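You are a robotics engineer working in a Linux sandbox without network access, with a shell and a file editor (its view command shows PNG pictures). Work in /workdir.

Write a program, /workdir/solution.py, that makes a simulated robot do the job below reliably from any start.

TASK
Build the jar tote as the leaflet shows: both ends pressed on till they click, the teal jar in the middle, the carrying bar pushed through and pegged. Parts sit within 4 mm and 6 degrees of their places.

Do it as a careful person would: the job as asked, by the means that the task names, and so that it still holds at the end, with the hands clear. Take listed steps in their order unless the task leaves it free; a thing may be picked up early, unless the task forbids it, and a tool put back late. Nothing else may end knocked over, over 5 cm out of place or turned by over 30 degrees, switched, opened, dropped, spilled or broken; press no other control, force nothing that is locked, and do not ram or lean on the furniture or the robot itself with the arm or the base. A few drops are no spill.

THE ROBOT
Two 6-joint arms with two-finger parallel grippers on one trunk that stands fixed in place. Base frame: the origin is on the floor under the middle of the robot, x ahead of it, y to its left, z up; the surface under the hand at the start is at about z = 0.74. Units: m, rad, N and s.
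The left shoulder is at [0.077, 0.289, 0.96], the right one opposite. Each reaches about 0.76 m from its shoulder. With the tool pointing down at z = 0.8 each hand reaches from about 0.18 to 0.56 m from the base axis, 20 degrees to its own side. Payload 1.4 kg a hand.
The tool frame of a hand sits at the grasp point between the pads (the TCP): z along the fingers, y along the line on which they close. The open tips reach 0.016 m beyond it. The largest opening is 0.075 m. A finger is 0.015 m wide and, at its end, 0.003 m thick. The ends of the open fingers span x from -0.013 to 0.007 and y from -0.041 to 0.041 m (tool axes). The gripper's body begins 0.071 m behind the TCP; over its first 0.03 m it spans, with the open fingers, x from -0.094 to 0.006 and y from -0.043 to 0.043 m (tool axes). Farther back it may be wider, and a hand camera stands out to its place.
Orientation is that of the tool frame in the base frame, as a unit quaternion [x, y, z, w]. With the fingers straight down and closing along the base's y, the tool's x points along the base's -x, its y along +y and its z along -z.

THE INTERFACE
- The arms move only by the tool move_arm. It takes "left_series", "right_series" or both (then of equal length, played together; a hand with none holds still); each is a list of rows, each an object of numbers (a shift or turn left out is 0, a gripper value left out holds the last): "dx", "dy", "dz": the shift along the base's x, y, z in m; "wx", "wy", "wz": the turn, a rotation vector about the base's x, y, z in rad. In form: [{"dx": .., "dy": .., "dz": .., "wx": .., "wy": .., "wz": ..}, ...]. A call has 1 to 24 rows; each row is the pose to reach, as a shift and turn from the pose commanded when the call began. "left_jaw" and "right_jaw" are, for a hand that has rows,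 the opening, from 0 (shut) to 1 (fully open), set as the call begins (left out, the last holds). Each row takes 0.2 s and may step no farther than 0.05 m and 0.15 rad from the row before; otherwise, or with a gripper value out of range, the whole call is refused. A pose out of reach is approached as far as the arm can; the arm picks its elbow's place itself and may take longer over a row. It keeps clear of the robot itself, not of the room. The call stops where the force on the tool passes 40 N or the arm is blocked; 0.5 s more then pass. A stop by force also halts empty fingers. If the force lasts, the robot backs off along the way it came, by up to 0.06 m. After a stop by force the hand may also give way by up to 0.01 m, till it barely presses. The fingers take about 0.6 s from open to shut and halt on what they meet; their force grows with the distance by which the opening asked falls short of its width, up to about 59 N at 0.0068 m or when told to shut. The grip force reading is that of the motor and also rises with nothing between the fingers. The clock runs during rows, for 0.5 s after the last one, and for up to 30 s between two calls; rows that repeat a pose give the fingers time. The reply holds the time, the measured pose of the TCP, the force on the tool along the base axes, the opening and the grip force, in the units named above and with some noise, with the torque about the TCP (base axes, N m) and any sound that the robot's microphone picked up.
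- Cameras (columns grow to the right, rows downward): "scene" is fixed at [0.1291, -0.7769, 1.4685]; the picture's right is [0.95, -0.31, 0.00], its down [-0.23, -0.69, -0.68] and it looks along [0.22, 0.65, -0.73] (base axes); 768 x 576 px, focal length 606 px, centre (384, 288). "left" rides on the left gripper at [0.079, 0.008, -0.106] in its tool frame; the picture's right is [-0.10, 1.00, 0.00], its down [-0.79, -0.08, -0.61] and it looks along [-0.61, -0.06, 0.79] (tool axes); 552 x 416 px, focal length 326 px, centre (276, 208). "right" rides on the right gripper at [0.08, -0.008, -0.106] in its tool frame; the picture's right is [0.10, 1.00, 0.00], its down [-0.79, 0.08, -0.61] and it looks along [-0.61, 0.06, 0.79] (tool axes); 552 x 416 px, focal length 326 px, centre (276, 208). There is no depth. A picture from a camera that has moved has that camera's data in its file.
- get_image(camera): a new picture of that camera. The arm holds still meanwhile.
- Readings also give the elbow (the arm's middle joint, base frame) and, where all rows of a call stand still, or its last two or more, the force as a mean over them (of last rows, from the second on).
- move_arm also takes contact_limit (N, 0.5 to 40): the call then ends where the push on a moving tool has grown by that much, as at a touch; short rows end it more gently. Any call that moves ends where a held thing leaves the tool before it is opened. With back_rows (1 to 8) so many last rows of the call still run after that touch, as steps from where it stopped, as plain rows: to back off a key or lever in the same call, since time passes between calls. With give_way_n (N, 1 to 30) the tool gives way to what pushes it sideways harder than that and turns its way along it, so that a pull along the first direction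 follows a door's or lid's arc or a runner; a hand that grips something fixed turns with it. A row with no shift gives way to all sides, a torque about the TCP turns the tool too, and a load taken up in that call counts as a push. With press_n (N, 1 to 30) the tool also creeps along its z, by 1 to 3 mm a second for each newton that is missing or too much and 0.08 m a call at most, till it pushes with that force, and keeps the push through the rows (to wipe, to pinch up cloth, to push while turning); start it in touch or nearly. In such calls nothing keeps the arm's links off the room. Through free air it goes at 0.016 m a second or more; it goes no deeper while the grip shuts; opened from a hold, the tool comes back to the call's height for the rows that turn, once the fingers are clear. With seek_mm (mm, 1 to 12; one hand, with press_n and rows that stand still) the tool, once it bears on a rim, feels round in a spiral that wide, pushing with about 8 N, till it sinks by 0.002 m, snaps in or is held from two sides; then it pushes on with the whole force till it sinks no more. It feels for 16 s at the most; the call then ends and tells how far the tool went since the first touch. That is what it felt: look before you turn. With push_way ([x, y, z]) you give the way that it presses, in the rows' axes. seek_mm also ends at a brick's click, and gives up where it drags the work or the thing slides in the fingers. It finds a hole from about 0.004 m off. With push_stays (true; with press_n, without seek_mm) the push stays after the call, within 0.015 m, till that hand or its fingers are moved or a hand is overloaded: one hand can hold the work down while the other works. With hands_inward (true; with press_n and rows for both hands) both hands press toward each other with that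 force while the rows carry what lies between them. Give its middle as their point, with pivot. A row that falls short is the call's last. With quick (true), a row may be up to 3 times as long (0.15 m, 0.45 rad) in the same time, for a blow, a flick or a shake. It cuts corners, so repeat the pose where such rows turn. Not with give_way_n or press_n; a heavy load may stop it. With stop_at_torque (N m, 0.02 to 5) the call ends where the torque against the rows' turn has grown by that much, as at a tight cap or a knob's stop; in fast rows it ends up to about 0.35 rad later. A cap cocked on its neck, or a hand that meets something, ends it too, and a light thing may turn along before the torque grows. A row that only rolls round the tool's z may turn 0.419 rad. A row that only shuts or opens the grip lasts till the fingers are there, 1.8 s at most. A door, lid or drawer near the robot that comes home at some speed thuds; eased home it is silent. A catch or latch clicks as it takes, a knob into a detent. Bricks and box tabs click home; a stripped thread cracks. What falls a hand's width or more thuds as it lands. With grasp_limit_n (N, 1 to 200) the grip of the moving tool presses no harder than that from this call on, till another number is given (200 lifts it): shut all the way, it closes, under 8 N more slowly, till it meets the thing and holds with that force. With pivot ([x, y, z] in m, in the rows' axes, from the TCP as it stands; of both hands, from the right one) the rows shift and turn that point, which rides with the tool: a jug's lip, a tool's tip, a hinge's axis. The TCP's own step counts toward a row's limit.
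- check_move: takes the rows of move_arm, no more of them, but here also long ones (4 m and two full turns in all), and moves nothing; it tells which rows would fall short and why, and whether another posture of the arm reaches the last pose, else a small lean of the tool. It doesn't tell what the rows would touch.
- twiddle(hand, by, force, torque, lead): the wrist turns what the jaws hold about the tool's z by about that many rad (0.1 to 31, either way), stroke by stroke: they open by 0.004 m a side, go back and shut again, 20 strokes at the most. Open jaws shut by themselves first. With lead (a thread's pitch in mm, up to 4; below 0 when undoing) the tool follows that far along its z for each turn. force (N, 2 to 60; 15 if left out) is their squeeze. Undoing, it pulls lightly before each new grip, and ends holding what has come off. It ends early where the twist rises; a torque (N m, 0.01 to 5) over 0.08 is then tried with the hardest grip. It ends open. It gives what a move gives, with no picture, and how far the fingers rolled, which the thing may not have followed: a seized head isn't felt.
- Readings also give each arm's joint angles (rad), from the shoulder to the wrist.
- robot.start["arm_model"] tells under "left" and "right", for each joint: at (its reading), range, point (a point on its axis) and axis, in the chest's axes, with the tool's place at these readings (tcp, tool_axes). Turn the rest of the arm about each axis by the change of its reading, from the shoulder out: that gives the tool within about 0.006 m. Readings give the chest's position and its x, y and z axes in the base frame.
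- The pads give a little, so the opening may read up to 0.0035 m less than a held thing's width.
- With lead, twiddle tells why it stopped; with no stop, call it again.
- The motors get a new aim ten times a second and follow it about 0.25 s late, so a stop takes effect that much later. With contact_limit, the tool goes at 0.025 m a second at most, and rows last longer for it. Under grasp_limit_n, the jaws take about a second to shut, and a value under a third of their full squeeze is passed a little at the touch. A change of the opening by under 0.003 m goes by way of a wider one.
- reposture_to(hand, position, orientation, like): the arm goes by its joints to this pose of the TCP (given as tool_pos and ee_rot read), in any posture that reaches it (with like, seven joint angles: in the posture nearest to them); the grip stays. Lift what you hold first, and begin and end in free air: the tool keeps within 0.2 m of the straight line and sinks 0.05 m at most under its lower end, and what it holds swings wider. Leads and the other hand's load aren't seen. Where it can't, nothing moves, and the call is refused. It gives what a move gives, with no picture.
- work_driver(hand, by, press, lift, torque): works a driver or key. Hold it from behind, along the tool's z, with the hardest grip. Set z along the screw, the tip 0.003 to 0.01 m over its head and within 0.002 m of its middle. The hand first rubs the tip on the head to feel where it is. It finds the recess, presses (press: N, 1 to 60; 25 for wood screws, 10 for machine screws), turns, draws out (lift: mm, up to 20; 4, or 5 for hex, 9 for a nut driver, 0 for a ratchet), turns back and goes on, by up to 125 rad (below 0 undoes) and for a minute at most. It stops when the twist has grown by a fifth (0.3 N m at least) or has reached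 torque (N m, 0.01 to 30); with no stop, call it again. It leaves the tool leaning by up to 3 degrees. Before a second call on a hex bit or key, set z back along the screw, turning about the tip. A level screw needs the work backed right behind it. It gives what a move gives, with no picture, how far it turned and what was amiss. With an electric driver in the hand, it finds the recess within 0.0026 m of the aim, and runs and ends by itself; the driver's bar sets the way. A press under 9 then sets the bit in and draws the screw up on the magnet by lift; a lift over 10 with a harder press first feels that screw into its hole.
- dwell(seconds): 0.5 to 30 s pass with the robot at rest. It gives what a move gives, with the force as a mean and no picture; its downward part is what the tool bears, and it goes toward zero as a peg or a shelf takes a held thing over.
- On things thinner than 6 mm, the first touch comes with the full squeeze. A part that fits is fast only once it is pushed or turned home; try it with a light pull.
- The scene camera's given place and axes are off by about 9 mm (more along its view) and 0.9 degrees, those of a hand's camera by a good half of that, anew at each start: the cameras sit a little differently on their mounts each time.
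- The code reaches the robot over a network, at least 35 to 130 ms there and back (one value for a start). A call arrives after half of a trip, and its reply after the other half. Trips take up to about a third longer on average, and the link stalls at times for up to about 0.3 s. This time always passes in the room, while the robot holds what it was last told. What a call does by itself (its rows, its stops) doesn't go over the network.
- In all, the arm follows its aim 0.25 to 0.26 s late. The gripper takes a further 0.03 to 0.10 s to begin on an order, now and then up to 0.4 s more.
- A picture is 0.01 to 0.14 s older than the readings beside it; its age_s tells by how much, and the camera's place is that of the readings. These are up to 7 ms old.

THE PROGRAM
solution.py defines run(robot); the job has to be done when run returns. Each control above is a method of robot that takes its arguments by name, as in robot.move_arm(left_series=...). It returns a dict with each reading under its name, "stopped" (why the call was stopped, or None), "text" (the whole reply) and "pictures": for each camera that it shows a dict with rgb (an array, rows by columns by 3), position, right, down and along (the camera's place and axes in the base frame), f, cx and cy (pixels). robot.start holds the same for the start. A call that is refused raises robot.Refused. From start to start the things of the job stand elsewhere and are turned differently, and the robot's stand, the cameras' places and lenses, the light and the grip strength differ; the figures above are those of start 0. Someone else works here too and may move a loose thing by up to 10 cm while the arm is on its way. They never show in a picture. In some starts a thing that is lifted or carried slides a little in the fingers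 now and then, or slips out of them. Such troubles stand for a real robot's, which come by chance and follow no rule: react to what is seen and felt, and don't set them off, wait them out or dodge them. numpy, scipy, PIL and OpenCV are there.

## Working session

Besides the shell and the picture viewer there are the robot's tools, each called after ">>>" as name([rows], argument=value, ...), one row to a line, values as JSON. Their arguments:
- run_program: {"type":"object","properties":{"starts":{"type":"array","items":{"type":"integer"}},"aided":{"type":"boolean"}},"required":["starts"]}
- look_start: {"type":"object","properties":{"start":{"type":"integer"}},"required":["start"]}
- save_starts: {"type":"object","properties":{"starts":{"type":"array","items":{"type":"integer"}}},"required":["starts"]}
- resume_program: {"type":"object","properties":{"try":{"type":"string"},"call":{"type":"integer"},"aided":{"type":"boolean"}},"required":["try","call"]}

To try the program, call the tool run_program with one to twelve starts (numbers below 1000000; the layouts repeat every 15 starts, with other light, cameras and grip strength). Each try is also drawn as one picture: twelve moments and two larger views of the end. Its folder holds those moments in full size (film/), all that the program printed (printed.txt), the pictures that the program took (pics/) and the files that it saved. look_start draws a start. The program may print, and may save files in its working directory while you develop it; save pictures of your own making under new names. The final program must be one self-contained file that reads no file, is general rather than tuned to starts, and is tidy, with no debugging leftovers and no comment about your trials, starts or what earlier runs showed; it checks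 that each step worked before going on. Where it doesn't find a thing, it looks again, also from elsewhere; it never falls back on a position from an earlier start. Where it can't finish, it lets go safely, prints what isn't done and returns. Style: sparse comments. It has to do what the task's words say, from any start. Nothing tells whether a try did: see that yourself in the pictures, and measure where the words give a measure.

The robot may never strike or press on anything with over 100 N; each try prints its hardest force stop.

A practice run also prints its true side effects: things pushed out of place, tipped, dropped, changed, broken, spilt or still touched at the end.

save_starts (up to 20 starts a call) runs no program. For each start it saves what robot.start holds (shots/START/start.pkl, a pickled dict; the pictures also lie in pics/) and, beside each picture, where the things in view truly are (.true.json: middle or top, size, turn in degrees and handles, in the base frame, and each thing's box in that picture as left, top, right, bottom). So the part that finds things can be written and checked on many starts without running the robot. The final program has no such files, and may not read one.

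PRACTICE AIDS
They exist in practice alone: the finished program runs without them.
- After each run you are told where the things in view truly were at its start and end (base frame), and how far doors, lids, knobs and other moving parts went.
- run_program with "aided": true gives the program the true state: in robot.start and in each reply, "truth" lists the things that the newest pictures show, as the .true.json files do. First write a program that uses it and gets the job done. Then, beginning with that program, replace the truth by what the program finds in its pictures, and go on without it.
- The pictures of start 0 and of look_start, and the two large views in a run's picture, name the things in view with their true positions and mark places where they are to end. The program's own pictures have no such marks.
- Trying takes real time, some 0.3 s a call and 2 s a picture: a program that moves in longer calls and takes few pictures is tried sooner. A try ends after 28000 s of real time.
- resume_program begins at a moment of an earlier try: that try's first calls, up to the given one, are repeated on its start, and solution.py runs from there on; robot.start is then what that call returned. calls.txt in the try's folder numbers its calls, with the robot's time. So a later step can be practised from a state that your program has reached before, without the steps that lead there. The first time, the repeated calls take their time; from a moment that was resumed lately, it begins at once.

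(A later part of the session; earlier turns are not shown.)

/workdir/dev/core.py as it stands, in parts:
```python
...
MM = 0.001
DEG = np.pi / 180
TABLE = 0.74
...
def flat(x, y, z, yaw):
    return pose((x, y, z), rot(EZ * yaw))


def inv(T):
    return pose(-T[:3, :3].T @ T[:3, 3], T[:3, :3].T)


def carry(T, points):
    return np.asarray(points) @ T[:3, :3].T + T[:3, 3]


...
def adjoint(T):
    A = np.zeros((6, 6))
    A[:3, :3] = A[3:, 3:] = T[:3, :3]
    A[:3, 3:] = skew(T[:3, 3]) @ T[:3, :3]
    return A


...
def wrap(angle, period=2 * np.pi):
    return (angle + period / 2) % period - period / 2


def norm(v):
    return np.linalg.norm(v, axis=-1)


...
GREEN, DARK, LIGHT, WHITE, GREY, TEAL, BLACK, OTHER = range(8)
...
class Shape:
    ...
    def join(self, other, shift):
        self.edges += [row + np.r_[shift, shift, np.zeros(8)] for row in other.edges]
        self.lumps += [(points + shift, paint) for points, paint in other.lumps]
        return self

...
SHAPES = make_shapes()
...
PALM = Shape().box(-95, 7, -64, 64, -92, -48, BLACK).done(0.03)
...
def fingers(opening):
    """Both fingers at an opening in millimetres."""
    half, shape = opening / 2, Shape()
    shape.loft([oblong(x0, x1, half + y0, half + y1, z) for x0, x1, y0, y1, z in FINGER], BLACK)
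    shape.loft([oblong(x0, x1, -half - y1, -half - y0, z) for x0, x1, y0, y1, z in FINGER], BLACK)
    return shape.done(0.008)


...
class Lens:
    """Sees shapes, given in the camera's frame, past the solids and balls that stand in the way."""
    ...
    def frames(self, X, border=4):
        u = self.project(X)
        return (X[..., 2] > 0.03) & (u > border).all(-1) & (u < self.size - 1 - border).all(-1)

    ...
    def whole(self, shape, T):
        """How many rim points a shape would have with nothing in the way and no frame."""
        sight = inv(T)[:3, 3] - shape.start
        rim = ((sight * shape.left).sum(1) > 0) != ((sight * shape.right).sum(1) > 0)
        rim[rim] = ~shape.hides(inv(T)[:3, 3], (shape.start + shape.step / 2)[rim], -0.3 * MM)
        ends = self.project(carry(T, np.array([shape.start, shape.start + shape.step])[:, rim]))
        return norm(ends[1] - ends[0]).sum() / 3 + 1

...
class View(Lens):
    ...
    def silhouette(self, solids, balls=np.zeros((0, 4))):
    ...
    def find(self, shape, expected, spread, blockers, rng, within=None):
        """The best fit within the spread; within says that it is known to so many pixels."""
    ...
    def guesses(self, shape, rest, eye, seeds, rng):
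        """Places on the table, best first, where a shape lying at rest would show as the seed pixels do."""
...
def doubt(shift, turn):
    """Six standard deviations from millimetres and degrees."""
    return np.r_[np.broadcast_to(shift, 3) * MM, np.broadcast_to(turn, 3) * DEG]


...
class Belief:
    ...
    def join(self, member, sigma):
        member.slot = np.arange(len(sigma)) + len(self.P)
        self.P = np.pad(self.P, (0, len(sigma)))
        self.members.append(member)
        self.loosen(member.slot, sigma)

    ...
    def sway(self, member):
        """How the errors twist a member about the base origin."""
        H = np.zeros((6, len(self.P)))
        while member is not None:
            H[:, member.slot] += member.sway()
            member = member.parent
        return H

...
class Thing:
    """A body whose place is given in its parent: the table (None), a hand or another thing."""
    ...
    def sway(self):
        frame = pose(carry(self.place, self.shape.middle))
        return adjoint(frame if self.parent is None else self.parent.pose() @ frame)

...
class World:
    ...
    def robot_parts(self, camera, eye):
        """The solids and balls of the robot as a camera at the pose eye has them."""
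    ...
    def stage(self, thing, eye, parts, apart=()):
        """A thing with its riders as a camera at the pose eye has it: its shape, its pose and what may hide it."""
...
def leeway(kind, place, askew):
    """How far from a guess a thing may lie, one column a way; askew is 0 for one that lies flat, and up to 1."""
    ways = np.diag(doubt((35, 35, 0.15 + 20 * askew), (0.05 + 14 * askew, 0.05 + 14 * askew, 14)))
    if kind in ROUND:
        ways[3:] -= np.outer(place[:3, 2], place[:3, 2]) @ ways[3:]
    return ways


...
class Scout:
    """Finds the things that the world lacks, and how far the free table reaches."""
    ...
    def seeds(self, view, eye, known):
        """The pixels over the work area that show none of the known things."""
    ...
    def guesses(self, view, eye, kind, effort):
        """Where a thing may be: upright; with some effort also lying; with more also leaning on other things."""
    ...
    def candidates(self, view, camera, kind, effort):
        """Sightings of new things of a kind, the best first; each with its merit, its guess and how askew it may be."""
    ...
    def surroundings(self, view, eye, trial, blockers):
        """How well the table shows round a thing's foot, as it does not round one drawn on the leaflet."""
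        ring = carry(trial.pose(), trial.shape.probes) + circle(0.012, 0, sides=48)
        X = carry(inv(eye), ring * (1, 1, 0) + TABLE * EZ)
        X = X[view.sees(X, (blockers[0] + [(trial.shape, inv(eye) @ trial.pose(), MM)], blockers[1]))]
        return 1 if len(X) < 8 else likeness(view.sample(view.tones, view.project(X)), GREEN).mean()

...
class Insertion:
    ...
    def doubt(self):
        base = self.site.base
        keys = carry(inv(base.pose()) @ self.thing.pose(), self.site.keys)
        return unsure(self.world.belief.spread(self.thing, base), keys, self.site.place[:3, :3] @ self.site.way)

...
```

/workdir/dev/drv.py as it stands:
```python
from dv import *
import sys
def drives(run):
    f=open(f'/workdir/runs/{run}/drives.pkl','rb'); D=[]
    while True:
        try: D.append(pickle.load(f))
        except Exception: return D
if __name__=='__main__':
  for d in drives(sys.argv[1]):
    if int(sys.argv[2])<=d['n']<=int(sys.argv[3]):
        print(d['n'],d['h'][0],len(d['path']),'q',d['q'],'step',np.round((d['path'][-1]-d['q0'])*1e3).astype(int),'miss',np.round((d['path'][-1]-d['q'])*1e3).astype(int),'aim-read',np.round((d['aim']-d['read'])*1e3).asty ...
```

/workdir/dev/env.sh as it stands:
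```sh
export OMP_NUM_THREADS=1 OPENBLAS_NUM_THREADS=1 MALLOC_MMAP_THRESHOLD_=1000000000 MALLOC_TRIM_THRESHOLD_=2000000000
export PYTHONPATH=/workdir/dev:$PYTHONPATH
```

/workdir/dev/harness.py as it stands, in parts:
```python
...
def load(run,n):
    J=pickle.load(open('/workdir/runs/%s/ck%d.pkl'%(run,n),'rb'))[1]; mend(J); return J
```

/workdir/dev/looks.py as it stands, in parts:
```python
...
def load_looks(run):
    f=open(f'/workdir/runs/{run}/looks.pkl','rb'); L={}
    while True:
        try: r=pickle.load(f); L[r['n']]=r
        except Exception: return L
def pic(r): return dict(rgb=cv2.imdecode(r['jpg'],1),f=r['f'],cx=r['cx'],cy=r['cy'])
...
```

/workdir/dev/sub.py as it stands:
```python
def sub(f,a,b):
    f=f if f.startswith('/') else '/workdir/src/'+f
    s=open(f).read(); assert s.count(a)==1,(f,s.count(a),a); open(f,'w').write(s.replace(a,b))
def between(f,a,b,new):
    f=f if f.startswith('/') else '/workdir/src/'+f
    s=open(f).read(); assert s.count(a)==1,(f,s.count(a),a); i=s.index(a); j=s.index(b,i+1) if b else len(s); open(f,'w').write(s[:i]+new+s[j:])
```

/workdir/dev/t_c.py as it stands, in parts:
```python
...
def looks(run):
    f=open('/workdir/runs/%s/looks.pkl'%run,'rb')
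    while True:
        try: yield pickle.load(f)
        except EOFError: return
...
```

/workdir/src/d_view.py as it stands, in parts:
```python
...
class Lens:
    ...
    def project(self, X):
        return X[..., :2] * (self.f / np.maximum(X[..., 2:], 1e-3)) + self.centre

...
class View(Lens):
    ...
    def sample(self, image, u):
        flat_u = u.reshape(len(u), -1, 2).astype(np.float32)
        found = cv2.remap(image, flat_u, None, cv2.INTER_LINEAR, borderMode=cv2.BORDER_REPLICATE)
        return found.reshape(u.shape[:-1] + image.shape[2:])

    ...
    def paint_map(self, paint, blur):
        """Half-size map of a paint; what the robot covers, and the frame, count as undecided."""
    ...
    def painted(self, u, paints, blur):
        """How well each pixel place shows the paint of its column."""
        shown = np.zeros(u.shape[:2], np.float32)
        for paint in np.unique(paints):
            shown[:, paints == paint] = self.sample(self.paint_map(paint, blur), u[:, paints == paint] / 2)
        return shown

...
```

```bash
cd /workdir/dev; . ./env.sh; cat looks.py; python - <<'EOF'
from looks import *
L=load_looks('033_start211'); print([(n,r['cam']) for n,r in L.items()][:40])
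EOF
```

```text
"looks.py run size n1 n2 ... : overlays of logged looks; n:x,y,half crops"
from dv import *
import sys,glob
def load_looks(run):
    f=open(f'/workdir/runs/{run}/looks.pkl','rb'); L={}
    while True:
        try: r=pickle.load(f); L[r['n']]=r
        except Exception: return L
def pic(r): return dict(rgb=cv2.imdecode(r['jpg'],1),f=r['f'],cx=r['cx'],cy=r['cy'])
def blockers(r,i): return ([(SHAPES[t[0]],t[2],.0007) for j,t in enumerate(r['things']) if j!=i]+[(s,T,.001) for o,T in r['arms'] for s in (fingers(round(o/MM)),PALM)],r['balls'])
def render(r,s=2,plain=False,before=False):
    p=pic(r); v=Lens(p); col={'+':(0,255,255),'-':(0,0,255),'?':(255,0,255),' ':(255,255,0)}
    items=[] if plain else [(SHAPES[t[0]],t[1] if before else t[2],blockers(r,i),col[t[3]]) for i,t in enumerate(r['things'])]
    return draw(p['rgb'],v,items,s,r['cam']!='scene')
if __name__=='__main__':
    L=load_looks(sys.argv[1]); size=int(sys.argv[2]); ims=[]
    for a in sys.argv[3:] or [str(n) for n in L]:
        plain='p' in a; before='b' in a; a=a.replace('p','').replace('b',''); n=int(a.split(':')[0]); r=L[n]
        if ':' in a:
            x,y,h=map(float,a.split(':')[1].split(',')); s=max(2,int(size/(2*h*552))); im=render(r,s,plain,before); H,W=im.shape[:2]
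            im=cv2.getRectSubPix(im,(int(2*h*W),int(1.5*h*W)),(x*W,y*H))
        else: im=render(r,1 if size<500 else 2,plain,before)
        im=cv2.resize(im,(size,size*3//4),interpolation=cv2.INTER_AREA).copy(); cv2.putText(im,f"{n} {r['cam']}",(4,14),0,.45,(0,255,255),1); ims.append(im)
    k=max(1,min(len(ims),1700//size))
    while len(ims)%k: ims.append(ims[0]*0)
    cv2.imwrite('/workdir/dev/m1.png',np.vstack([np.hstack(ims[i:i+k]) for i in range(0,len(ims),k)]))
[(3, 'right'), (5, 'right'), (7, 'right'), (8, 'scene'), (10, 'right'), (12, 'right'), (14, 'right'), (17, 'left'), (19, 'left'), (21, 'left'), (23, 'left'), (25, 'left'), (27, 'left'), (31, 'right'), (33, 'right'), (35, 'right'), (36, 'scene'), (38, 'right'), (40, 'right'), (42, 'right'), (45, 'left'), (47, 'left'), (49, 'left'), (51, 'left'), (53, 'left'), (55, 'left'), (59, 'right'), (63, 'left'), (66, 'right'), (68, 'right'), (69, 'scene'), (73, 'right'), (75, 'right'), (77, 'right'), (80, 'left'), (84, 'right'), (87, 'right'), (90, 'right'), (92, 'left'), (94, 'left')]
```

```bash
cd /workdir/dev; . ./env.sh; python looks.py 033_start211 550 5 8 10 19 23 25
```

```text
(no output)
```

View /workdir/dev/m1.png

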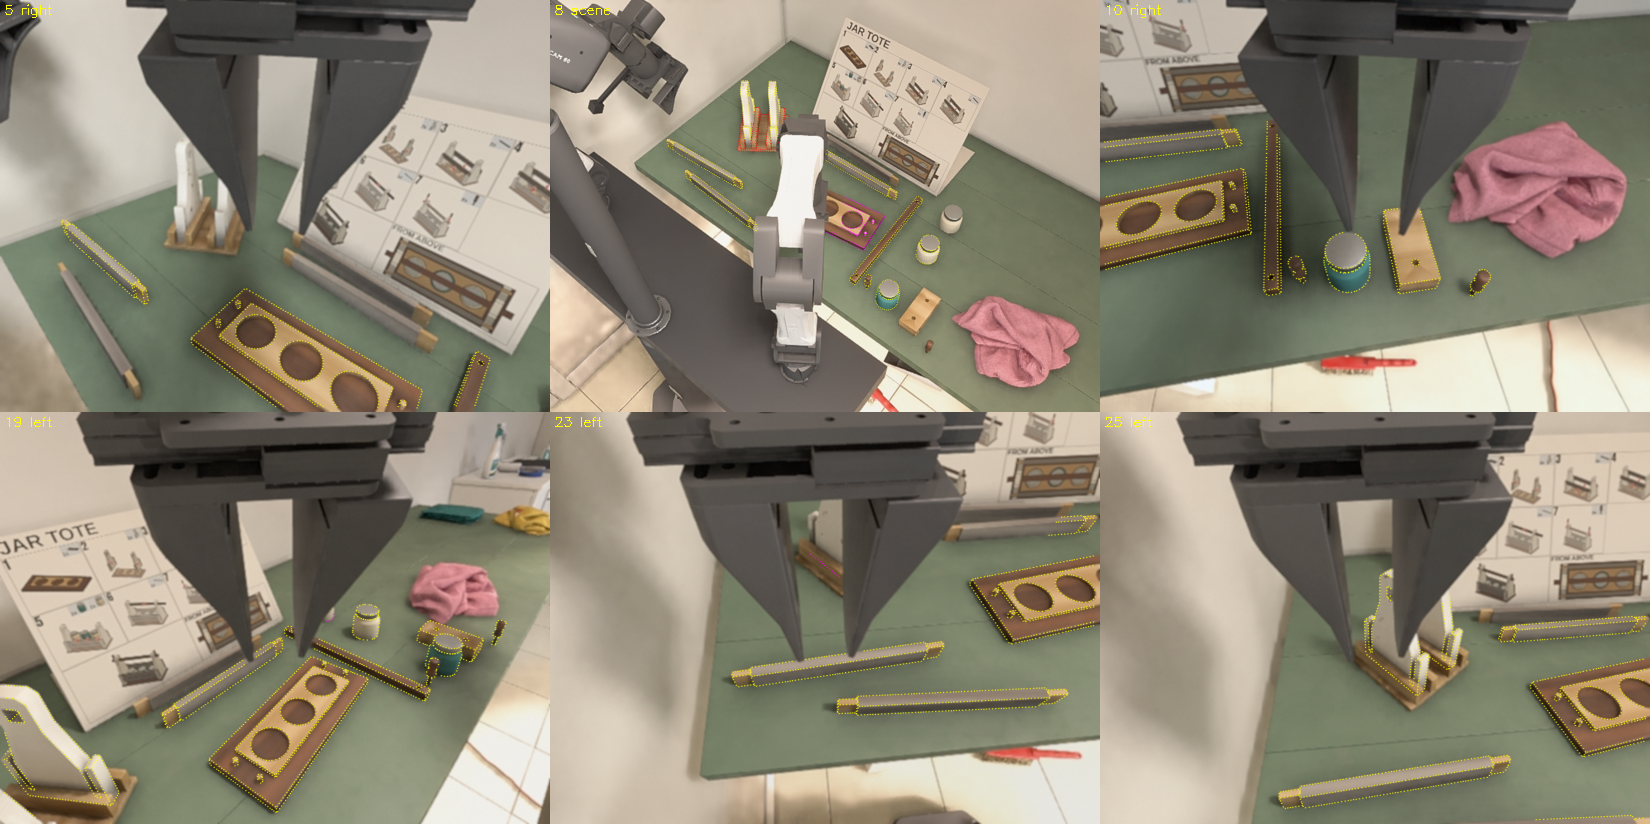

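```bash
cd /workdir/dev; . ./env.sh; cat t_miss.py; echo ------; cat dv.py; echo -----; cat x_survey.py; ls ../shots | head -50
```

```text
from dv import *
import sys,glob
from drv import drives
for run in sys.argv[1:]:
    seen=set()
    for d in drives(run):
        m=abs(d['path'][-1]-d['q']).max()
        if m>.045 and d['free'] and d['h'] not in seen:
            seen.add(d['h']); print(run,d['n'],d['h'],len(d['path']),'from',d['q0'],'to',d['path'][-1],'got',d['q'],'max',d['path'].max(0),'min',d['path'].min(0))
------
from core import *
import pickle,json
from truth import truth
from mont import mont
np.set_printoptions(precision=2,suppress=True,linewidth=200)
U6=np.repeat([MM,DEG],3)
KIND={'tote floor':'floor','tote end':'end','side slat':'slat','carrying bar':'bar','painted jar':'jar','turned peg':'peg','slotted stand':'stand','peg block':'block'}
def things_of(tr):
    out=[[KIND[t['name']],flat(t['centre'][0],t['centre'][1],t['foot_top_z'][0]+(.008 if 'bar' in t['name'] else 0),t['yaw']*DEG)] for t in tr if t['name'] in KIND]
    jars=[o for o in out if o[0]=='jar']
    if len(jars)==3: min(jars,key=lambda o:o[1][0,3])[0]='teal jar'
    return out
def campose(p): return pose(p['position'],Rotation.from_matrix(np.c_[p['right'],p['down'],p['along']]).as_matrix())
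def start(st): return pickle.load(open(f'/workdir/shots/{st}/start.pkl','rb'))
TABLE0=np.array([-.25,-.23,4.86],np.float32)
NOB=np.zeros((0,4))
def draw(rgb,view,items,s=2,flip=True,gamma=.8):
    im=cv2.resize((255*(rgb[:,:,::-1]/255.)**gamma).astype(np.uint8),None,fx=s,fy=s,interpolation=cv2.INTER_CUBIC)
    for shape,T,bl,col in items:
        o=view.outline(shape,T,bl,4 if s<2 else 3)
        for u in view.project(carry(T,o.points)): cv2.circle(im,tuple(np.round(((u+.5)*s-.5)*16).astype(int)),10,col,-1,cv2.LINE_AA,4)
    return im[::-1,::-1].copy() if flip else im
def ba_terms(v,shape,T,bl,dE,reach=2.5,width=.7):
    "slopes wrt pose and wrt shape parameters (dE: list of edge-array derivatives), misses, weights"
    o=v.outline(shape,T,bl)
    if len(o.points)<8: return None
    u=v.project(carry(T,o.points)); off,w=v.edges(u,o,reach)
    odds=w*np.exp(-.5*(off/width)**2); share=odds/(odds.sum(1,keepdims=True)+.12); W=share.sum(1)
    miss=(share*off).sum(1)/np.maximum(W,1e-9); S=v.slopes(o,T)
    E=np.array(shape.edges)[o.group]; t=(norm(o.points-E[:,:3])/norm(E[:,3:6]-E[:,:3]))[:,None]
    D=np.array([(((d[o.group,:3]*(1-t)+d[o.group,3:6]*t)@T[:3,:3].T)*S[:,:3]).sum(1) for d in dE]).T.reshape(len(u),-1)
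    X=carry(T,o.points); ed=np.array(shape.edges)[o.group]; tang=unit(np.cross(X,(ed[:,3:6]-ed[:,:3])@T[:3,:3].T))@T[:3,:3]
    ow=ed[:,6:9]+ed[:,9:12]; tang*=np.sign((tang*ow).sum(1))[:,None]; shift=np.where(o.rim[:,None],tang,unit(ow))-ow
    D=D+np.array([d[o.group,13] for d in dE]).T*((shift@T[:3,:3].T)*S[:,:3]).sum(1)[:,None]
    return S,D,miss,W*v.trust(o,T),o
-----
def run(robot):
    import sys,time; sys.path.insert(0,'/workdir/dev')
    from rec import Rec
    np.set_printoptions(precision=1,suppress=True,linewidth=200)
    robot=Rec(robot); w=World(robot)
    P=[(-0.11,0.3,-0.14),(-0.12,0.14,-0.22),(0.02,-0.04,-0.34)]
    for arm in w.arms:
        v=View(robot.start['pictures'][arm.hand],arm.camera.table); w.see_fingers(arm,v)
    w.picture(w.scene)
    left,right=w.arms
    w.go(left,left.rest,jaw=0.02)
    for arm,turns in ((right,(0.6,-0.25)),(left,(-0.7,0.0))):
        for k,turn in enumerate(turns):
            for p in P[::1-2*k]:
                g=np.r_[turn,p,0,0]; t=time.process_time()
                w.go(arm,g,jaw=0.02)
                v=w.picture(arm.camera)
            if k==0: w.see_fingers(arm,v)
        w.park(arm); w.picture(w.scene)
0
1
10
11
12
13
14
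2
3
4
5
6
7
8
9
```

```bash
cd /workdir/dev; . ./env.sh; cat > replay.py <<'EOF'
from looks import *
import core
class Cam:
    def __init__(s,r): s.T=r['eye']; s.parent=None; s.name=r['cam']
    def pose(s): return s.T
class Bel:
    def spread(s,a,b): return np.diag(doubt(2,.3)**2)
def world_of(r,without=()):
    w=World.__new__(World); w.rng=np.random.default_rng(0); w.belief=Bel(); w.wall,w.leaflet=.44,(.65,0); w.arms=[]
    w.things=[Thing(t[0],SHAPES[t[0]],r['eye']@t[2]) for i,t in enumerate(r['things']) if i not in without]
    parts=([(s,T,.001) for o,T in r['arms'] for s in (fingers(round(o/MM)),PALM)],r['balls'])
    w.robot_parts=lambda c,e:parts
    return w
def view_of(r,w,table):
    v=View(pic(r),table); v.covered=v.silhouette(*w.robot_parts(0,0)); return v
def tables(run):
    import harness,glob
    n=min(int(f.split('ck')[-1][:-4]) for f in glob.glob('/workdir/runs/%s/ck*.pkl'%run))
    w=harness.load(run,n).world; core.trace=lambda *a:None
    return {c.name:c.table for c in (w.scene,w.arms[0].camera,w.arms[1].camera)}
EOF
cat > t17.py <<'EOF'
from replay import *
run='033_start211'; L=load_looks(run); tb=tables(run)
true=flat(.62,-.039,TABLE,-92*DEG)
for n in (5,8,10,17,19,21,25,31,33,36,45,47):
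    r=L[n]; w=world_of(r); v=view_of(r,w,tb[r['cam']]); S=Scout(w); eye=r['eye']; shape=SHAPES['slat']
    g=S.guesses(v,eye,'slat',0)
    trial=Thing('slat',shape,true); bl=w.stage(trial,eye,w.robot_parts(0,0))[2]
    own=adjoint(inv(eye))@trial.sway()@leeway('slat',true,0)
    f=v.find(shape,inv(eye)@true,own@own.T*.1+w.belief.spread(0,0),bl,w.rng); trial.place=eye@f.pose
    print(n,r['cam'],'guesses',[p[:2,3].round(2).tolist() for p in g],'| true fit',trial.place[:2,3],'sup %.2f col %.2f n %d share %.2f sur %.2f'%(f.support,f.colour,f.count,f.count/v.whole(shape,f.pose),S.surroundings(v,eye,trial,bl)))
EOF
python t17.py
```

```text
5 right guesses [[0.3, 0.16], [0.3, 0.22], [0.58, -0.06], [0.43, 0.39], [0.3, 0.2], [0.41, 0.43], [0.3, 0.25]] | true fit [ 0.58 -0.06] sup 0.80 col 0.89 n 143 share 0.99 sur 0.95
8 scene guesses [[0.36, 0.42], [0.34, 0.41], [0.35, 0.45], [0.61, 0.41], [0.56, -0.32], [0.58, -0.32], [0.34, 0.43]] | true fit [ 0.62 -0.04] sup 0.96 col 0.92 n 86 share 0.85 sur 1.00
10 right guesses [[0.58, -0.06], [0.65, 0.02], [0.6, -0.07], [0.63, -0.03], [0.62, -0.07], [0.58, -0.04], [0.63, -0.01]] | true fit [ 0.62 -0.04] sup 0.63 col 0.93 n 52 share 0.37 sur 1.00
17 left guesses [[0.55, 0.03], [0.57, 0.02], [0.6, 0.06], [0.63, 0.11], [0.64, 0.09], [0.57, 0.04], [0.59, 0.01]] | true fit [ 0.62 -0.04] sup 0.77 col 0.87 n 55 share 0.52 sur 1.00
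19 left guesses [[0.56, 0.05], [0.56, 0.0], [0.6, 0.05], [0.64, 0.09], [0.63, 0.12], [0.57, 0.02], [0.66, 0.08]] | true fit [ 0.64 -0.04] sup 0.60 col 0.92 n 92 share 0.82 sur 0.18
21 left guesses [[0.3, 0.17], [0.3, 0.19], [0.3, 0.14], [0.29, 0.11], [0.3, 0.22], [0.29, 0.08], [0.26, 0.21]] | true fit [ 0.62 -0.04] sup 0.00 col 0.00 n 0 share 0.00 sur 1.00
25 left guesses [[0.56, 0.03], [0.55, -0.02], [0.6, 0.06], [0.57, 0.01], [0.69, 0.44], [0.61, 0.05], [0.6, 0.43]] | true fit [ 0.62 -0.05] sup 0.65 col 0.90 n 88 share 0.77 sur 1.00
31 right guesses [[0.55, 0.39], [0.57, 0.41], [0.53, 0.39], [0.47, 0.39], [0.49, 0.39], [0.59, 0.43], [0.51, 0.4]] | true fit [ 0.61 -0.05] sup 0.80 col 0.82 n 25 share 0.23 sur 1.00
33 right guesses [[0.58, -0.06], [0.63, 0.12], [0.44, 0.39], [0.54, 0.39], [0.46, 0.39], [0.51, 0.39], [0.55, 0.41]] | true fit [ 0.62 -0.04] sup 0.65 col 0.89 n 102 share 0.85 sur 1.00
36 scene guesses [[0.34, 0.41], [0.34, 0.44], [0.61, 0.42], [0.59, 0.41], [0.36, 0.46], [0.57, 0.41], [0.63, 0.42]] | true fit [ 0.62 -0.04] sup 0.93 col 0.92 n 84 share 0.82 sur 1.00
45 left guesses [[0.63, 0.09], [0.63, 0.11], [0.63, 0.14], [0.65, 0.08], [0.65, 0.1], [0.67, 0.09], [0.67, 0.11]] | true fit [ 0.63 -0.04] sup 0.67 col 0.84 n 55 share 0.56 sur 0.27
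47 left guesses [[0.57, 0.03], [0.61, 0.06], [0.56, -0.02], [0.55, 0.05], [0.6, 0.03], [0.66, 0.08], [0.62, 0.04]] | true fit [ 0.63 -0.04] sup 0.72 col 0.90 n 82 share 0.76 sur 0.33
```

```bash
cd /workdir/dev; . ./env.sh; cat > t_bench.py <<'EOF'
"recall of the finder on recorded survey looks: the things of one kind are taken out one at a time"
from replay import *
import glob,time,harness,sys
kind=sys.argv[1]; part=int(sys.argv[2]); bounded=len(sys.argv)>3
runs=sorted(r.split('/')[-2] for r in glob.glob('/workdir/runs/03[013]_*/looks.pkl'))[part::2]
tot=np.zeros(4); t0=time.process_time()
for run in runs:
    L=load_looks(run)
    if min(L)>5: continue
    tb=tables(run); n0=min(int(f.split('ck')[-1][:-4]) for f in glob.glob('/workdir/runs/%s/ck*.pkl'%run)); J=harness.load(run,n0); core.trace=lambda *a:None
    known=[t.pose() for t in J.world.all(kind)]
    if run=='033_start211' and kind=='slat': known.append(flat(.62,-.039,TABLE,-92*DEG))
    target=max(known,key=lambda T:T[0,3]); line=''
    for n,r in L.items():
        if n>27 or n<5: continue
        X=carry(inv(r['eye'])@target,SHAPES[kind].probes)
        if Lens(pic(r)).frames(X).mean()<.7: continue
        w=world_of(r,[i for i,t in enumerate(r['things']) if t[0]==kind and norm((r['eye']@t[2])[:2,3]-target[:2,3])<.025])
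        w.wall,w.leaflet=J.world.wall,J.world.leaflet
        v=view_of(r,w,tb[r['cam']]); S=Scout(w); S.bounded=bounded
        if not w.all('floor'): continue
        c=S.candidates(v,Cam(r),kind,0)
        P=[(m,(r['eye']@f.pose)[:2,3]) for m,f,_,_ in c]
        hit=[m for m,p in P if norm(p-target[:2,3])<.022]; false=[m for m,p in P if m>=0 and min(norm(p-T[:2,3]) for T in known)>.025]
        line+=' %d%s:%s%s'%(n,r['cam'][0],'%.2f'%max(hit) if hit else '--','F'*len(false))
        tot+=1,bool(hit),bool(hit) and max(hit)>=0,len(false)
    print(run,target[:2,3],line,flush=True)
print('looks, near, accepted, false',tot,time.process_time()-t0)
EOF
(python t_bench.py slat 0 > o0.txt &  python t_bench.py slat 1 > o13.txt; wait); cat o0.txt o13.txt
```

```text
030_start1 [ 0.62 -0.04]  5r:-- 7r:-- 8s:0.12 10r:-- 12r:-- 17l:-- 19l:-- 21l:-- 23l:-- 25l:-- 27l:--
030_start107 [ 0.6  -0.05]  5r:0.10 7r:-- 8s:0.12 10r:-- 12r:-0.01 17l:-- 19l:0.08 21l:-- 23l:-- 25l:0.12 27l:0.05
030_start118 [0.6  0.04]  5r:-- 7r:-- 8s:0.12 17l:-- 19l:0.11 21l:-- 23l:-- 25l:-- 27l:0.08
030_start5 [0.59 0.04]  5r:-- 7r:-- 8s:0.13 17l:-- 19l:0.13 21l:-- 23l:-- 25l:-- 27l:0.12
030_start7 [ 0.59 -0.02]  5r:-- 7r:-- 8s:0.12 17l:-- 19l:0.10 21l:-- 23l:-- 25l:-- 27l:0.09
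031_start105 [ 0.48 -0.04]  5r:-- 7r:-- 8s:-- 17l:-- 19l:0.13 21l:-- 23l:-- 25l:--
031_start113 [ 0.61 -0.07]  5r:-- 7r:-- 8s:0.13 10r:0.07 12r:0.10 17l:-- 19l:0.07 21l:-- 23l:-- 25l:-- 27l:--
031_start2 [ 0.6  -0.05]  5r:0.12 7r:-- 8s:0.12 10r:-- 12r:0.03 17l:-- 19l:0.08 21l:-- 23l:-- 25l:0.12 27l:0.02
031_start9 [ 0.6  -0.09]  5r:0.12 7r:-- 8s:0.13 10r:0.09 12r:0.09 17l:-- 19l:0.10 21l:-- 23l:-- 25l:0.07
033_start208 [0.6  0.04]  5r:-- 7r:-- 8s:0.12 17l:0.09 19l:0.12 21l:-- 23l:-- 25l:-- 27l:0.08
033_start210 [ 0.48 -0.04]  5r:0.10 7r:-- 8s:0.02 17l:0.07 19l:0.13 21l:-- 23l:-- 25l:0.09
033_start212 [ 0.6  -0.05]  5r:-- 7r:-- 8s:-- 10r:-- 12r:0.04 17l:-- 19l:0.10 21l:-- 23l:-- 25l:0.12 27l:0.07
033_start214 [0.6  0.05]  5r:-- 7r:-- 8s:0.12 17l:-- 19l:0.07 21l:-- 23l:-- 25l:-- 27l:0.11
looks, near, accepted, false [126.  49.  48.   0.] 52.389524022
030_start105 [ 0.48 -0.04]  5r:0.12 7r:-- 8s:-- 17l:-- 19l:0.13 21l:-- 23l:-- 25l:--
030_start113 [ 0.61 -0.07]  5r:-- 7r:-- 8s:0.13 10r:0.08 12r:0.07 17l:-- 19l:0.07 21l:-- 23l:-- 25l:-- 27l:--
030_start2 [ 0.6  -0.05]  5r:0.11 7r:-- 8s:-- 10r:-- 12r:0.04 17l:-- 19l:0.08 21l:-- 23l:-- 25l:-- 27l:0.02
030_start6 [ 0.58 -0.04]  5r:0.13 7r:-- 8s:0.11 17l:-- 19l:0.11 21l:-- 23l:-- 25l:0.12 27l:0.00
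030_start9 [ 0.6  -0.09]  5r:0.12 7r:-- 8s:0.13 10r:0.09 12r:0.10 17l:-- 19l:0.10 21l:-- 23l:-- 25l:0.05
031_start107 [ 0.6  -0.05]  5r:0.11 7r:-- 8s:0.12 10r:-- 12r:-0.01 17l:-- 19l:0.08 21l:-- 23l:-- 25l:-- 27l:0.06
031_start118 [0.6  0.04]  5r:0.10 7r:-- 8s:-- 17l:0.07 19l:0.10 21l:-- 23l:-- 25l:-- 27l:0.07
031_start5 [0.59 0.04]  5r:-- 7r:-- 8s:0.13 17l:-- 19l:0.13 21l:-- 23l:-- 25l:-- 27l:0.12
033_start202 [ 0.59 -0.02]  5r:-- 7r:-- 8s:0.12 17l:-- 19l:0.09 21l:--FFF 23l:-- 25l:-- 27l:0.08
033_start209 [ 0.52 -0.07]  5r:0.12 7r:-- 8s:0.12 10r:0.11 17l:-- 19l:0.12 21l:-- 23l:0.09 25l:0.07
033_start211 [ 0.62 -0.04]  5r:-- 7r:-- 8s:-- 10r:-- 12r:-- 17l:-- 19l:-- 21l:-- 23l:-- 25l:-- 27l:--
033_start213 [ 0.6  -0.04]  6r:-- 8r:-- 9s:0.12 11r:-- 13r:-- 18l:-- 20l:-- 22l:-- 24l:-- 26l:--
looks, near, accepted, false [117.  43.  42.   3.] 47.683555991
```

```bash
cd /workdir/dev; . ./env.sh; cp -r ../src ../src_033; cat > ed10.py <<'EOF'
from sub import *
between('d_view.py',"    def guesses(self, shape, rest, eye, seeds, rng):",None,'''    def guesses(self, shape, rest, eye, seeds, rng):
        """Places on the table, best first, where a shape lying at rest would show as the seed pixels do."""
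        upward = np.nonzero(shape.normals @ rest[2, :3] > -0.5)[0]
        kinds, counts = np.unique(shape.dot_paint[upward], return_counts=True)
        weights = counts ** 0.5 / (counts ** 0.5).sum()
        some = np.concatenate([upward[shape.dot_paint[upward] == paint][:int(56 * weight)]
                               for paint, weight in zip(kinds, weights)])
        dots, normals, paints = carry(rest, shape.dots[some]), shape.normals[some] @ rest[:3, :3].T, shape.dot_paint[some]
        groups = paints[:, None] == kinds
        corners = carry(rest, shape.corners)
        low, high = corners.min(0), corners.max(0)
        shares = np.linspace(low, high, 6)
        halo = np.array([(x, y, 0, way) for y, way in ((low[1], -1), (high[1], 1)) for x in shares[:, 0]]
                        + [(x, y, way, 0) for x, way in ((low[0], -1), (high[0], 1)) for y in shares[1::3, 1]])
        outward = halo[:, 2:] @ (1, 1j)
        halo = halo[:, :2] @ (1, 1j) + 0.006 * outward
        back, overhead = inv(eye), eye[0, 3] + 1j * eye[1, 3]

        def pixels(xy, z):
            return self.project(carry(back, np.dstack([xy.real, xy.imag, np.broadcast_to(TABLE + z, xy.shape)])))

        def rate(at, yaw, blur, lenience):
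            turn = np.exp(1j * yaw)[:, None]
            xy, ring = at[:, None] + turn * (dots[:, :2] @ (1, 1j)), at[:, None] + turn * halo
            facing = (((overhead - xy) * (turn * (normals[:, :2] @ (1, 1j))).conj()).real
                      + (eye[2, 3] - TABLE - dots[:, 2]) * normals[:, 2]) > 0.15 * abs(overhead - xy)
            behind = ((ring - overhead) * (turn * outward).conj()).real > 0
            shown = (self.painted(pixels(xy, dots[:, 2]), paints, blur) * facing) @ groups
            inside = (((shown + 0.1) / (1.0 * facing @ groups + 0.3) + lenience) ** weights).prod(1) - lenience
            around = self.painted(pixels(ring, min(high[2], 0.06) * behind), np.full(len(halo), GREEN), blur)
            return inside * (HALO + around.mean(1))

        main = np.bincount(shape.dot_paint[carry(rest, shape.dots)[:, 2] < low[2] + 0.045]).argmax()
        odds = (self.paint_map(main, 2) ** 2 * seeds[::2, ::2]).ravel().astype(float)
        if odds.sum() < 4 or main not in paints:
            return []
        count = 3000 if shape.radius > 0.05 else 1000
        rows, columns = np.divmod(rng.choice(len(odds), count, p=odds / odds.sum()), seeds[::2, ::2].shape[1])
        rays = self.rays(2.0 * np.c_[columns, rows]) @ eye[:3, :3].T
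        dot, yaw = dots[rng.choice(np.nonzero(paints == main)[0], count)], rng.uniform(-np.pi, np.pi, count)
        at = (overhead + rays[:, :2] @ (1, 1j) * (TABLE + dot[:, 2] - eye[2, 3]) / rays[:, 2]
              - np.exp(1j * yaw) * (dot[:, :2] @ (1, 1j)))
        for blur, step, most in ((4, 0.1, MOST), (4, 0.06, MOST), (2, 0.04, 12), (2, 0.02, 10), (2, 0, 10)):
            score, best = rate(at, yaw, blur, LEN * step), []
            while len(best) < most and score.max() > 0.12:
                best.append(score.argmax())
                score[abs(at - at[best[-1]]) + 0.3 * shape.radius * abs(wrap(yaw - yaw[best[-1]], np.pi)) < 0.025] = 0
            if not best or not step:
                return [flat(at[i].real, at[i].imag, TABLE, yaw[i]) @ rest for i in best]
            jolt = rng.normal(size=(3, 50, len(best))) * step * (np.arange(50) > 0)[:, None]
            sizes = high - low + 0.04
            at = (at[best] + np.exp(1j * yaw[best]) * (jolt[0] * sizes[0] + 1j * jolt[1] * sizes[1])).ravel()
            yaw = (yaw[best] + jolt[2] * 0.08 / shape.radius).ravel()


HALO, MOST, LEN = 0.4, 24, 2
''')
EOF
python ed10.py; python build.py; cp x_main.py ../solution.py; (python t_bench.py slat 0 > o0.txt &  python t_bench.py slat 1 > o13.txt; wait); cat o0.txt o13.txt
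```

```text
2554 lines
030_start1 [ 0.62 -0.04]  5r:0.08 7r:-- 8s:-- 10r:-- 12r:-- 17l:-- 19l:-- 21l:-- 23l:-- 25l:0.02 27l:--
030_start107 [ 0.6  -0.05]  5r:0.10 7r:-- 8s:0.12 10r:-- 12r:-0.00 17l:0.04 19l:0.07 21l:-- 23l:-- 25l:0.11 27l:0.06
030_start118 [0.6  0.04]  5r:0.09 7r:-- 8s:0.12 17l:0.05 19l:0.10 21l:-- 23l:-- 25l:0.09 27l:0.08
030_start5 [0.59 0.04]  5r:0.09 7r:-- 8s:0.13 17l:0.06 19l:0.13 21l:-- 23l:-- 25l:0.12 27l:0.12
030_start7 [ 0.59 -0.02]  5r:0.11 7r:-- 8s:0.12 17l:-- 19l:0.11 21l:-- 23l:-- 25l:0.12 27l:0.10
031_start105 [ 0.48 -0.04]  5r:0.12 7r:-- 8s:0.13 17l:0.11 19l:0.13 21l:-- 23l:-- 25l:--
031_start113 [ 0.61 -0.07]  5r:0.12 7r:-- 8s:0.13 10r:0.06 12r:0.10 17l:-- 19l:0.07 21l:-- 23l:-- 25l:0.11 27l:0.05
031_start2 [ 0.6  -0.05]  5r:0.12 7r:-- 8s:0.14 10r:0.03 12r:0.03 17l:-- 19l:0.09 21l:-- 23l:-- 25l:0.12 27l:0.03
031_start9 [ 0.6  -0.09]  5r:0.12 7r:-- 8s:0.13 10r:0.08 12r:0.09 17l:0.03 19l:0.10 21l:-- 23l:-- 25l:0.08
033_start208 [0.6  0.04]  5r:0.12 7r:-- 8s:0.11 17l:0.08 19l:0.10 21l:-- 23l:-- 25l:0.10 27l:0.07
033_start210 [ 0.48 -0.04]  5r:0.11 7r:-0.03 8s:0.02 17l:0.07 19l:0.13 21l:-- 23l:0.07 25l:0.09
033_start212 [ 0.6  -0.05]  5r:0.12 7r:-- 8s:0.13 10r:0.03 12r:0.04 17l:0.09 19l:0.10 21l:-- 23l:-- 25l:0.12 27l:0.08
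033_start214 [0.6  0.05]  5r:-- 7r:-- 8s:0.12 17l:0.04 19l:0.08 21l:-- 23l:-- 25l:0.06 27l:0.12
looks, near, accepted, false [126.  77.  75.   0.] 42.410013725
030_start105 [ 0.48 -0.04]  5r:0.12 7r:-- 8s:0.12 17l:-- 19l:0.13 21l:-- 23l:-- 25l:--
030_start113 [ 0.61 -0.07]  5r:0.12 7r:-- 8s:0.12 10r:0.08 12r:0.07 17l:0.05 19l:0.07 21l:-- 23l:-- 25l:0.12 27l:0.01F
030_start2 [ 0.6  -0.05]  5r:0.11 7r:-- 8s:0.14 10r:0.06 12r:0.04 17l:0.04 19l:0.08 21l:-- 23l:-- 25l:0.12 27l:0.02
030_start6 [ 0.58 -0.04]  5r:0.13 7r:-- 8s:0.12 17l:-0.02 19l:0.10 21l:-- 23l:-- 25l:0.13 27l:-0.00
030_start9 [ 0.6  -0.09]  5r:0.12 7r:-- 8s:0.13 10r:0.09 12r:0.10 17l:-- 19l:0.10 21l:-- 23l:-- 25l:0.07
031_start107 [ 0.6  -0.05]  5r:0.11 7r:-- 8s:0.11 10r:0.04 12r:-0.00 17l:0.04 19l:0.08 21l:-- 23l:-- 25l:0.13 27l:0.06
031_start118 [0.6  0.04]  5r:0.10 7r:-- 8s:0.12 17l:0.06 19l:0.10 21l:-- 23l:-- 25l:0.10 27l:0.07
031_start5 [0.59 0.04]  5r:0.08 7r:-- 8s:0.13 17l:0.07 19l:0.13 21l:-- 23l:-- 25l:0.12 27l:0.12
033_start202 [ 0.59 -0.02]  5r:0.13 7r:-- 8s:0.12 17l:-- 19l:0.09 21l:-- 23l:-- 25l:0.12 27l:0.08
033_start209 [ 0.52 -0.07]  5r:0.13 7r:-- 8s:0.13 10r:0.11 17l:0.07 19l:0.12 21l:-- 23l:0.10 25l:0.07
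033_start211 [ 0.62 -0.04]  5r:-- 7r:-- 8s:-- 10r:-- 12r:-- 17l:-- 19l:-- 21l:-- 23l:-- 25l:-- 27l:--
033_start213 [ 0.6  -0.04]  6r:-- 8r:-- 9s:0.12 11r:-- 13r:-- 18l:-- 20l:0.08 22l:-- 24l:-- 26l:--
looks, near, accepted, false [117.  65.  62.   1.] 38.897686195
```

```bash
cd /workdir/dev; . ./env.sh; python t17.py | cut -c1-230; cat > t18.py <<'EOF'
from replay import *
run='033_start211'; L=load_looks(run); tb=tables(run); ims=[]
for n in (5,8,19):
    r=L[n]; w=world_of(r); v=view_of(r,w,tb[r['cam']]); S=Scout(w)
    seeds=S.seeds(v,r['eye'],w.things)
    a=np.dstack([v.paint_map(GREY,2),v.paint_map(GREEN,2),v.paint_map(LIGHT,2)]); b=a*(0.3+.7*seeds[::2,::2,None])
    b=cv2.resize((b*255).astype(np.uint8),(552,416)); ims.append(b if r['cam']=='scene' else b[::-1,::-1])
cv2.imwrite('m1.png',np.hstack(ims))
EOF
python t18.py
```

```text
5 right guesses [[0.3, 0.16], [0.58, -0.06], [0.53, -0.0], [0.6, -0.05], [0.32, 0.16], [0.3, 0.18], [0.4, 0.27]] | true fit [ 0.58 -0.06] sup 0.80 col 0.89 n 143 share 0.99 sur 0.94
8 scene guesses [[0.52, -0.36], [0.43, -0.38], [0.48, -0.36], [0.36, 0.39], [0.52, 0.34], [0.57, 0.38], [0.55, 0.35]] | true fit [ 0.62 -0.04] sup 0.95 col 0.92 n 88 share 0.87 sur 1.00
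10 right guesses [[0.58, -0.06], [0.63, -0.07], [0.61, -0.06], [0.53, -0.05], [0.55, -0.1], [0.56, -0.04], [0.58, -0.03]] | true fit [ 0.62 -0.04] sup 0.63 col 0.93 n 52 share 0.37 sur 1.00
17 left guesses [[0.63, 0.1], [0.64, 0.13], [0.67, -0.01], [0.58, -0.06], [0.72, 0.15], [0.61, 0.11], [0.73, 0.01]] | true fit [ 0.62 -0.04] sup 0.77 col 0.87 n 59 share 0.56 sur 1.00
19 left guesses [[0.63, 0.12], [0.65, 0.15], [0.58, -0.06], [0.55, -0.05], [0.67, 0.15], [0.65, 0.12], [0.65, 0.1]] | true fit [ 0.62 -0.04] sup 0.59 col 0.88 n 91 share 0.78 sur 1.00
21 left guesses [[0.25, 0.24], [0.26, 0.21], [0.26, 0.28], [0.25, 0.19], [0.3, 0.18], [0.19, 0.24], [0.24, 0.16]] | true fit [ 0.62 -0.04] sup 0.00 col 0.00 n 0 share 0.00 sur 1.00
25 left guesses [[0.46, 0.42], [0.62, 0.08], [0.44, 0.47], [0.59, -0.07], [0.56, -0.07], [0.59, -0.05], [0.6, 0.11]] | true fit [ 0.62 -0.05] sup 0.65 col 0.90 n 88 share 0.77 sur 1.00
31 right guesses [[0.51, 0.35], [0.27, 0.02], [0.53, 0.36], [0.58, -0.06], [0.54, 0.38], [0.65, -0.08], [0.26, -0.02]] | true fit [ 0.61 -0.05] sup 0.80 col 0.82 n 25 share 0.23 sur 1.00
33 right guesses [[0.58, -0.06], [0.55, -0.04], [0.51, 0.34], [0.61, -0.04], [0.57, 0.01], [0.53, 0.36], [0.54, -0.08]] | true fit [ 0.62 -0.04] sup 0.65 col 0.89 n 102 share 0.85 sur 1.00
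36 scene guesses [[0.53, 0.34], [0.58, 0.38], [0.55, 0.35], [0.19, -0.37], [0.58, -0.06], [0.54, -0.09], [0.58, -0.04]] | true fit [ 0.62 -0.04] sup 0.94 col 0.92 n 85 share 0.83 sur 1.00
45 left guesses [[0.63, 0.12], [0.63, 0.15], [0.71, 0.16], [0.54, -0.06], [0.56, -0.03], [0.67, 0.15], [0.52, -0.03]] | true fit [ 0.63 -0.04] sup 0.66 col 0.82 n 59 share 0.60 sur 0.21
47 left guesses [[0.63, 0.11], [0.61, 0.13], [0.67, -0.02], [0.72, 0.14], [0.64, 0.12], [0.6, -0.06], [0.71, 0.16]] | true fit [ 0.62 -0.04] sup 0.70 col 0.87 n 83 share 0.75 sur 1.00
```

View /workdir/dev/m1.png

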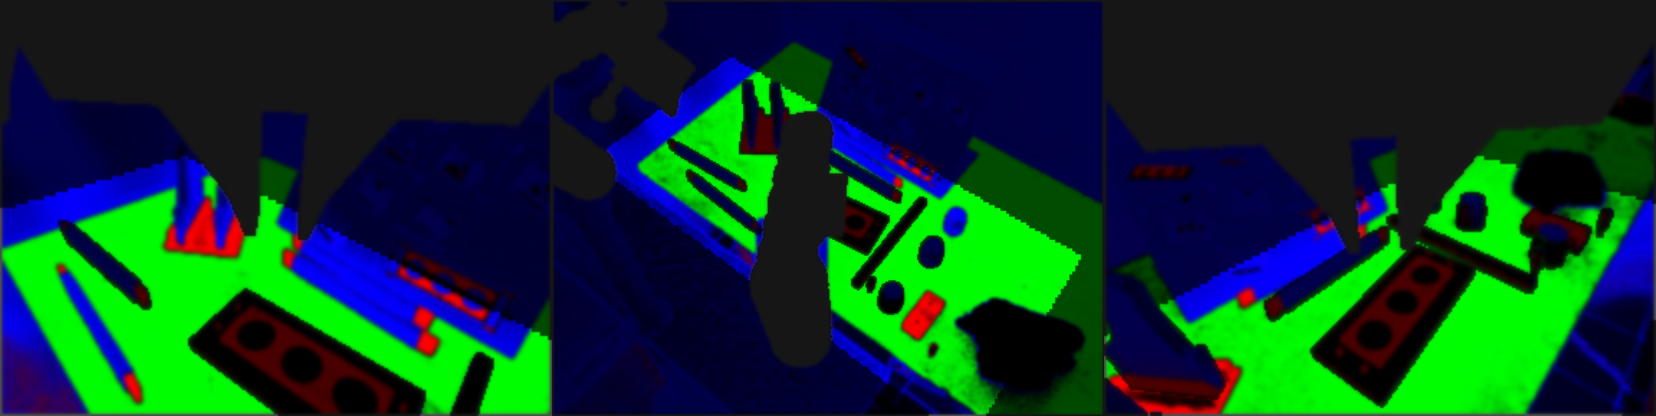

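```bash
cd /workdir/dev; . ./env.sh; cat > ed11.py <<'EOF'
from sub import *
between('d_view.py',"            shown = (self.painted(pixels(xy, dots[:, 2])","        for blur, step, most in",'''            shown = (showing(pixels(xy, dots[:, 2]), paints, blur, 0.25) * facing) @ groups
            inside = (((shown + 0.1) / (1.0 * facing @ groups + 0.3) + lenience) ** weights).prod(1) - lenience
            around = showing(pixels(ring, min(high[2], 0.06) * behind), np.full(len(halo), GREEN), blur, AR)
            return inside * (HALO + around.mean(1))

        at = yaw = np.zeros(0)
        for paint in np.unique(paints[dots[:, 2] < low[2] + 0.045]):
            odds = (self.paint_map(paint, 2) ** 2 * half).ravel().astype(float)
            if odds.sum() > 4:
                count = int((4000 if shape.radius > 0.05 else 1200) * np.mean(paints == paint))
                rows, columns = np.divmod(rng.choice(len(odds), count, p=odds / odds.sum()), half.shape[1])
                rays = self.rays(2.0 * np.c_[columns, rows]) @ eye[:3, :3].T
                dot, turn = rng.choice(dots[paints == paint], count), rng.uniform(-np.pi, np.pi, count)
                spot = overhead + rays[:, :2] @ (1, 1j) * (TABLE + dot[:, 2] - eye[2, 3]) / rays[:, 2]
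                at, yaw = np.r_[at, spot - np.exp(1j * turn) * (dot[:, :2] @ (1, 1j))], np.r_[yaw, turn]
        if not len(at):
            return []
''')
sub('d_view.py',"        def rate(at, yaw, blur, lenience):","""        def showing(u, wanted, blur, otherwise):
            known = 1 - self.sample(half, u / 2)
            return self.painted(u, wanted, blur) * (1 - known) + otherwise * known

        def rate(at, yaw, blur, lenience):""")
sub('d_view.py',"        back, overhead = inv(eye), eye[0, 3] + 1j * eye[1, 3]\n","        back, overhead, half = inv(eye), eye[0, 3] + 1j * eye[1, 3], seeds[::2, ::2].astype(np.float32)\n")
sub('d_view.py',"HALO, MOST, LEN = 0.4, 24, 2","HALO, MOST, LEN, AR = 0.4, 24, 2, 0.5")
EOF
python ed11.py; python build.py; cp x_main.py ../solution.py; (python t_bench.py slat 0 > o0.txt &  python t_bench.py slat 1 > o13.txt; wait); cat o0.txt o13.txt | grep "start1 \|211\|213\|looks\|214"
```

```text
2560 lines
030_start1 [ 0.62 -0.04]  5r:0.08 7r:-- 8s:0.12 10r:-0.10 12r:-0.11 17l:-- 19l:-- 21l:-- 23l:-- 25l:0.02 27l:0.09
033_start214 [0.6  0.05]  5r:-- 7r:-- 8s:0.12 17l:0.05 19l:0.07 21l:-- 23l:-- 25l:0.06 27l:0.11
looks, near, accepted, false [126.  84.  80.   1.] 51.483834214
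033_start211 [ 0.62 -0.04]  5r:-- 7r:-- 8s:0.05 10r:-- 12r:-- 17l:-- 19l:-- 21l:-- 23l:-- 25l:-0.12 27l:-0.12
033_start213 [ 0.6  -0.04]  6r:-- 8r:-- 9s:0.11 11r:-- 13r:-0.03 18l:-- 20l:0.08 22l:-- 24l:-- 26l:0.12
looks, near, accepted, false [117.  75.  68.   0.] 49.183082309
```

```bash
cd /workdir/dev; . ./env.sh; mkdir -p /tmp/old; cp *.py /tmp/old/; python - <<'EOF'
import glob
t="\n".join(open(f).read().rstrip('\n')+"\n\n" for f in sorted(glob.glob('/workdir/src_033/*.py')))
open('/tmp/old/core.py','w').write(t)
EOF
for k in bar jar peg "teal jar" block; do (python t_bench.py "$k" 1 > o0.txt & (cd /tmp/old; python t_bench.py "$k" 1 > /workdir/dev/o13.txt); wait); echo "$k new $(tail -1 o0.txt)"; echo "$k old $(tail -1 o13.txt)"; done
```

```text
bar new looks, near, accepted, false [83. 69. 59.  7.] 25.705955558
bar old looks, near, accepted, false [83. 47. 44.  7.] 17.459655198
jar new looks, near, accepted, false [94. 50. 45.  0.] 27.74609192
jar old looks, near, accepted, false [94. 49. 45.  0.] 25.895298731
peg new looks, near, accepted, false [76. 39. 38.  0.] 16.854462775000002
peg old looks, near, accepted, false [76. 41. 39.  1.] 13.291117379
teal jar new looks, near, accepted, false [77. 65. 65.  0.] 18.245311921000003
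teal jar old looks, near, accepted, false [77. 65. 65.  0.] 16.600470953
block new looks, near, accepted, false [70. 57. 39.  2.] 18.914081525
block old looks, near, accepted, false [70. 54. 38.  2.] 15.654494208000001
```

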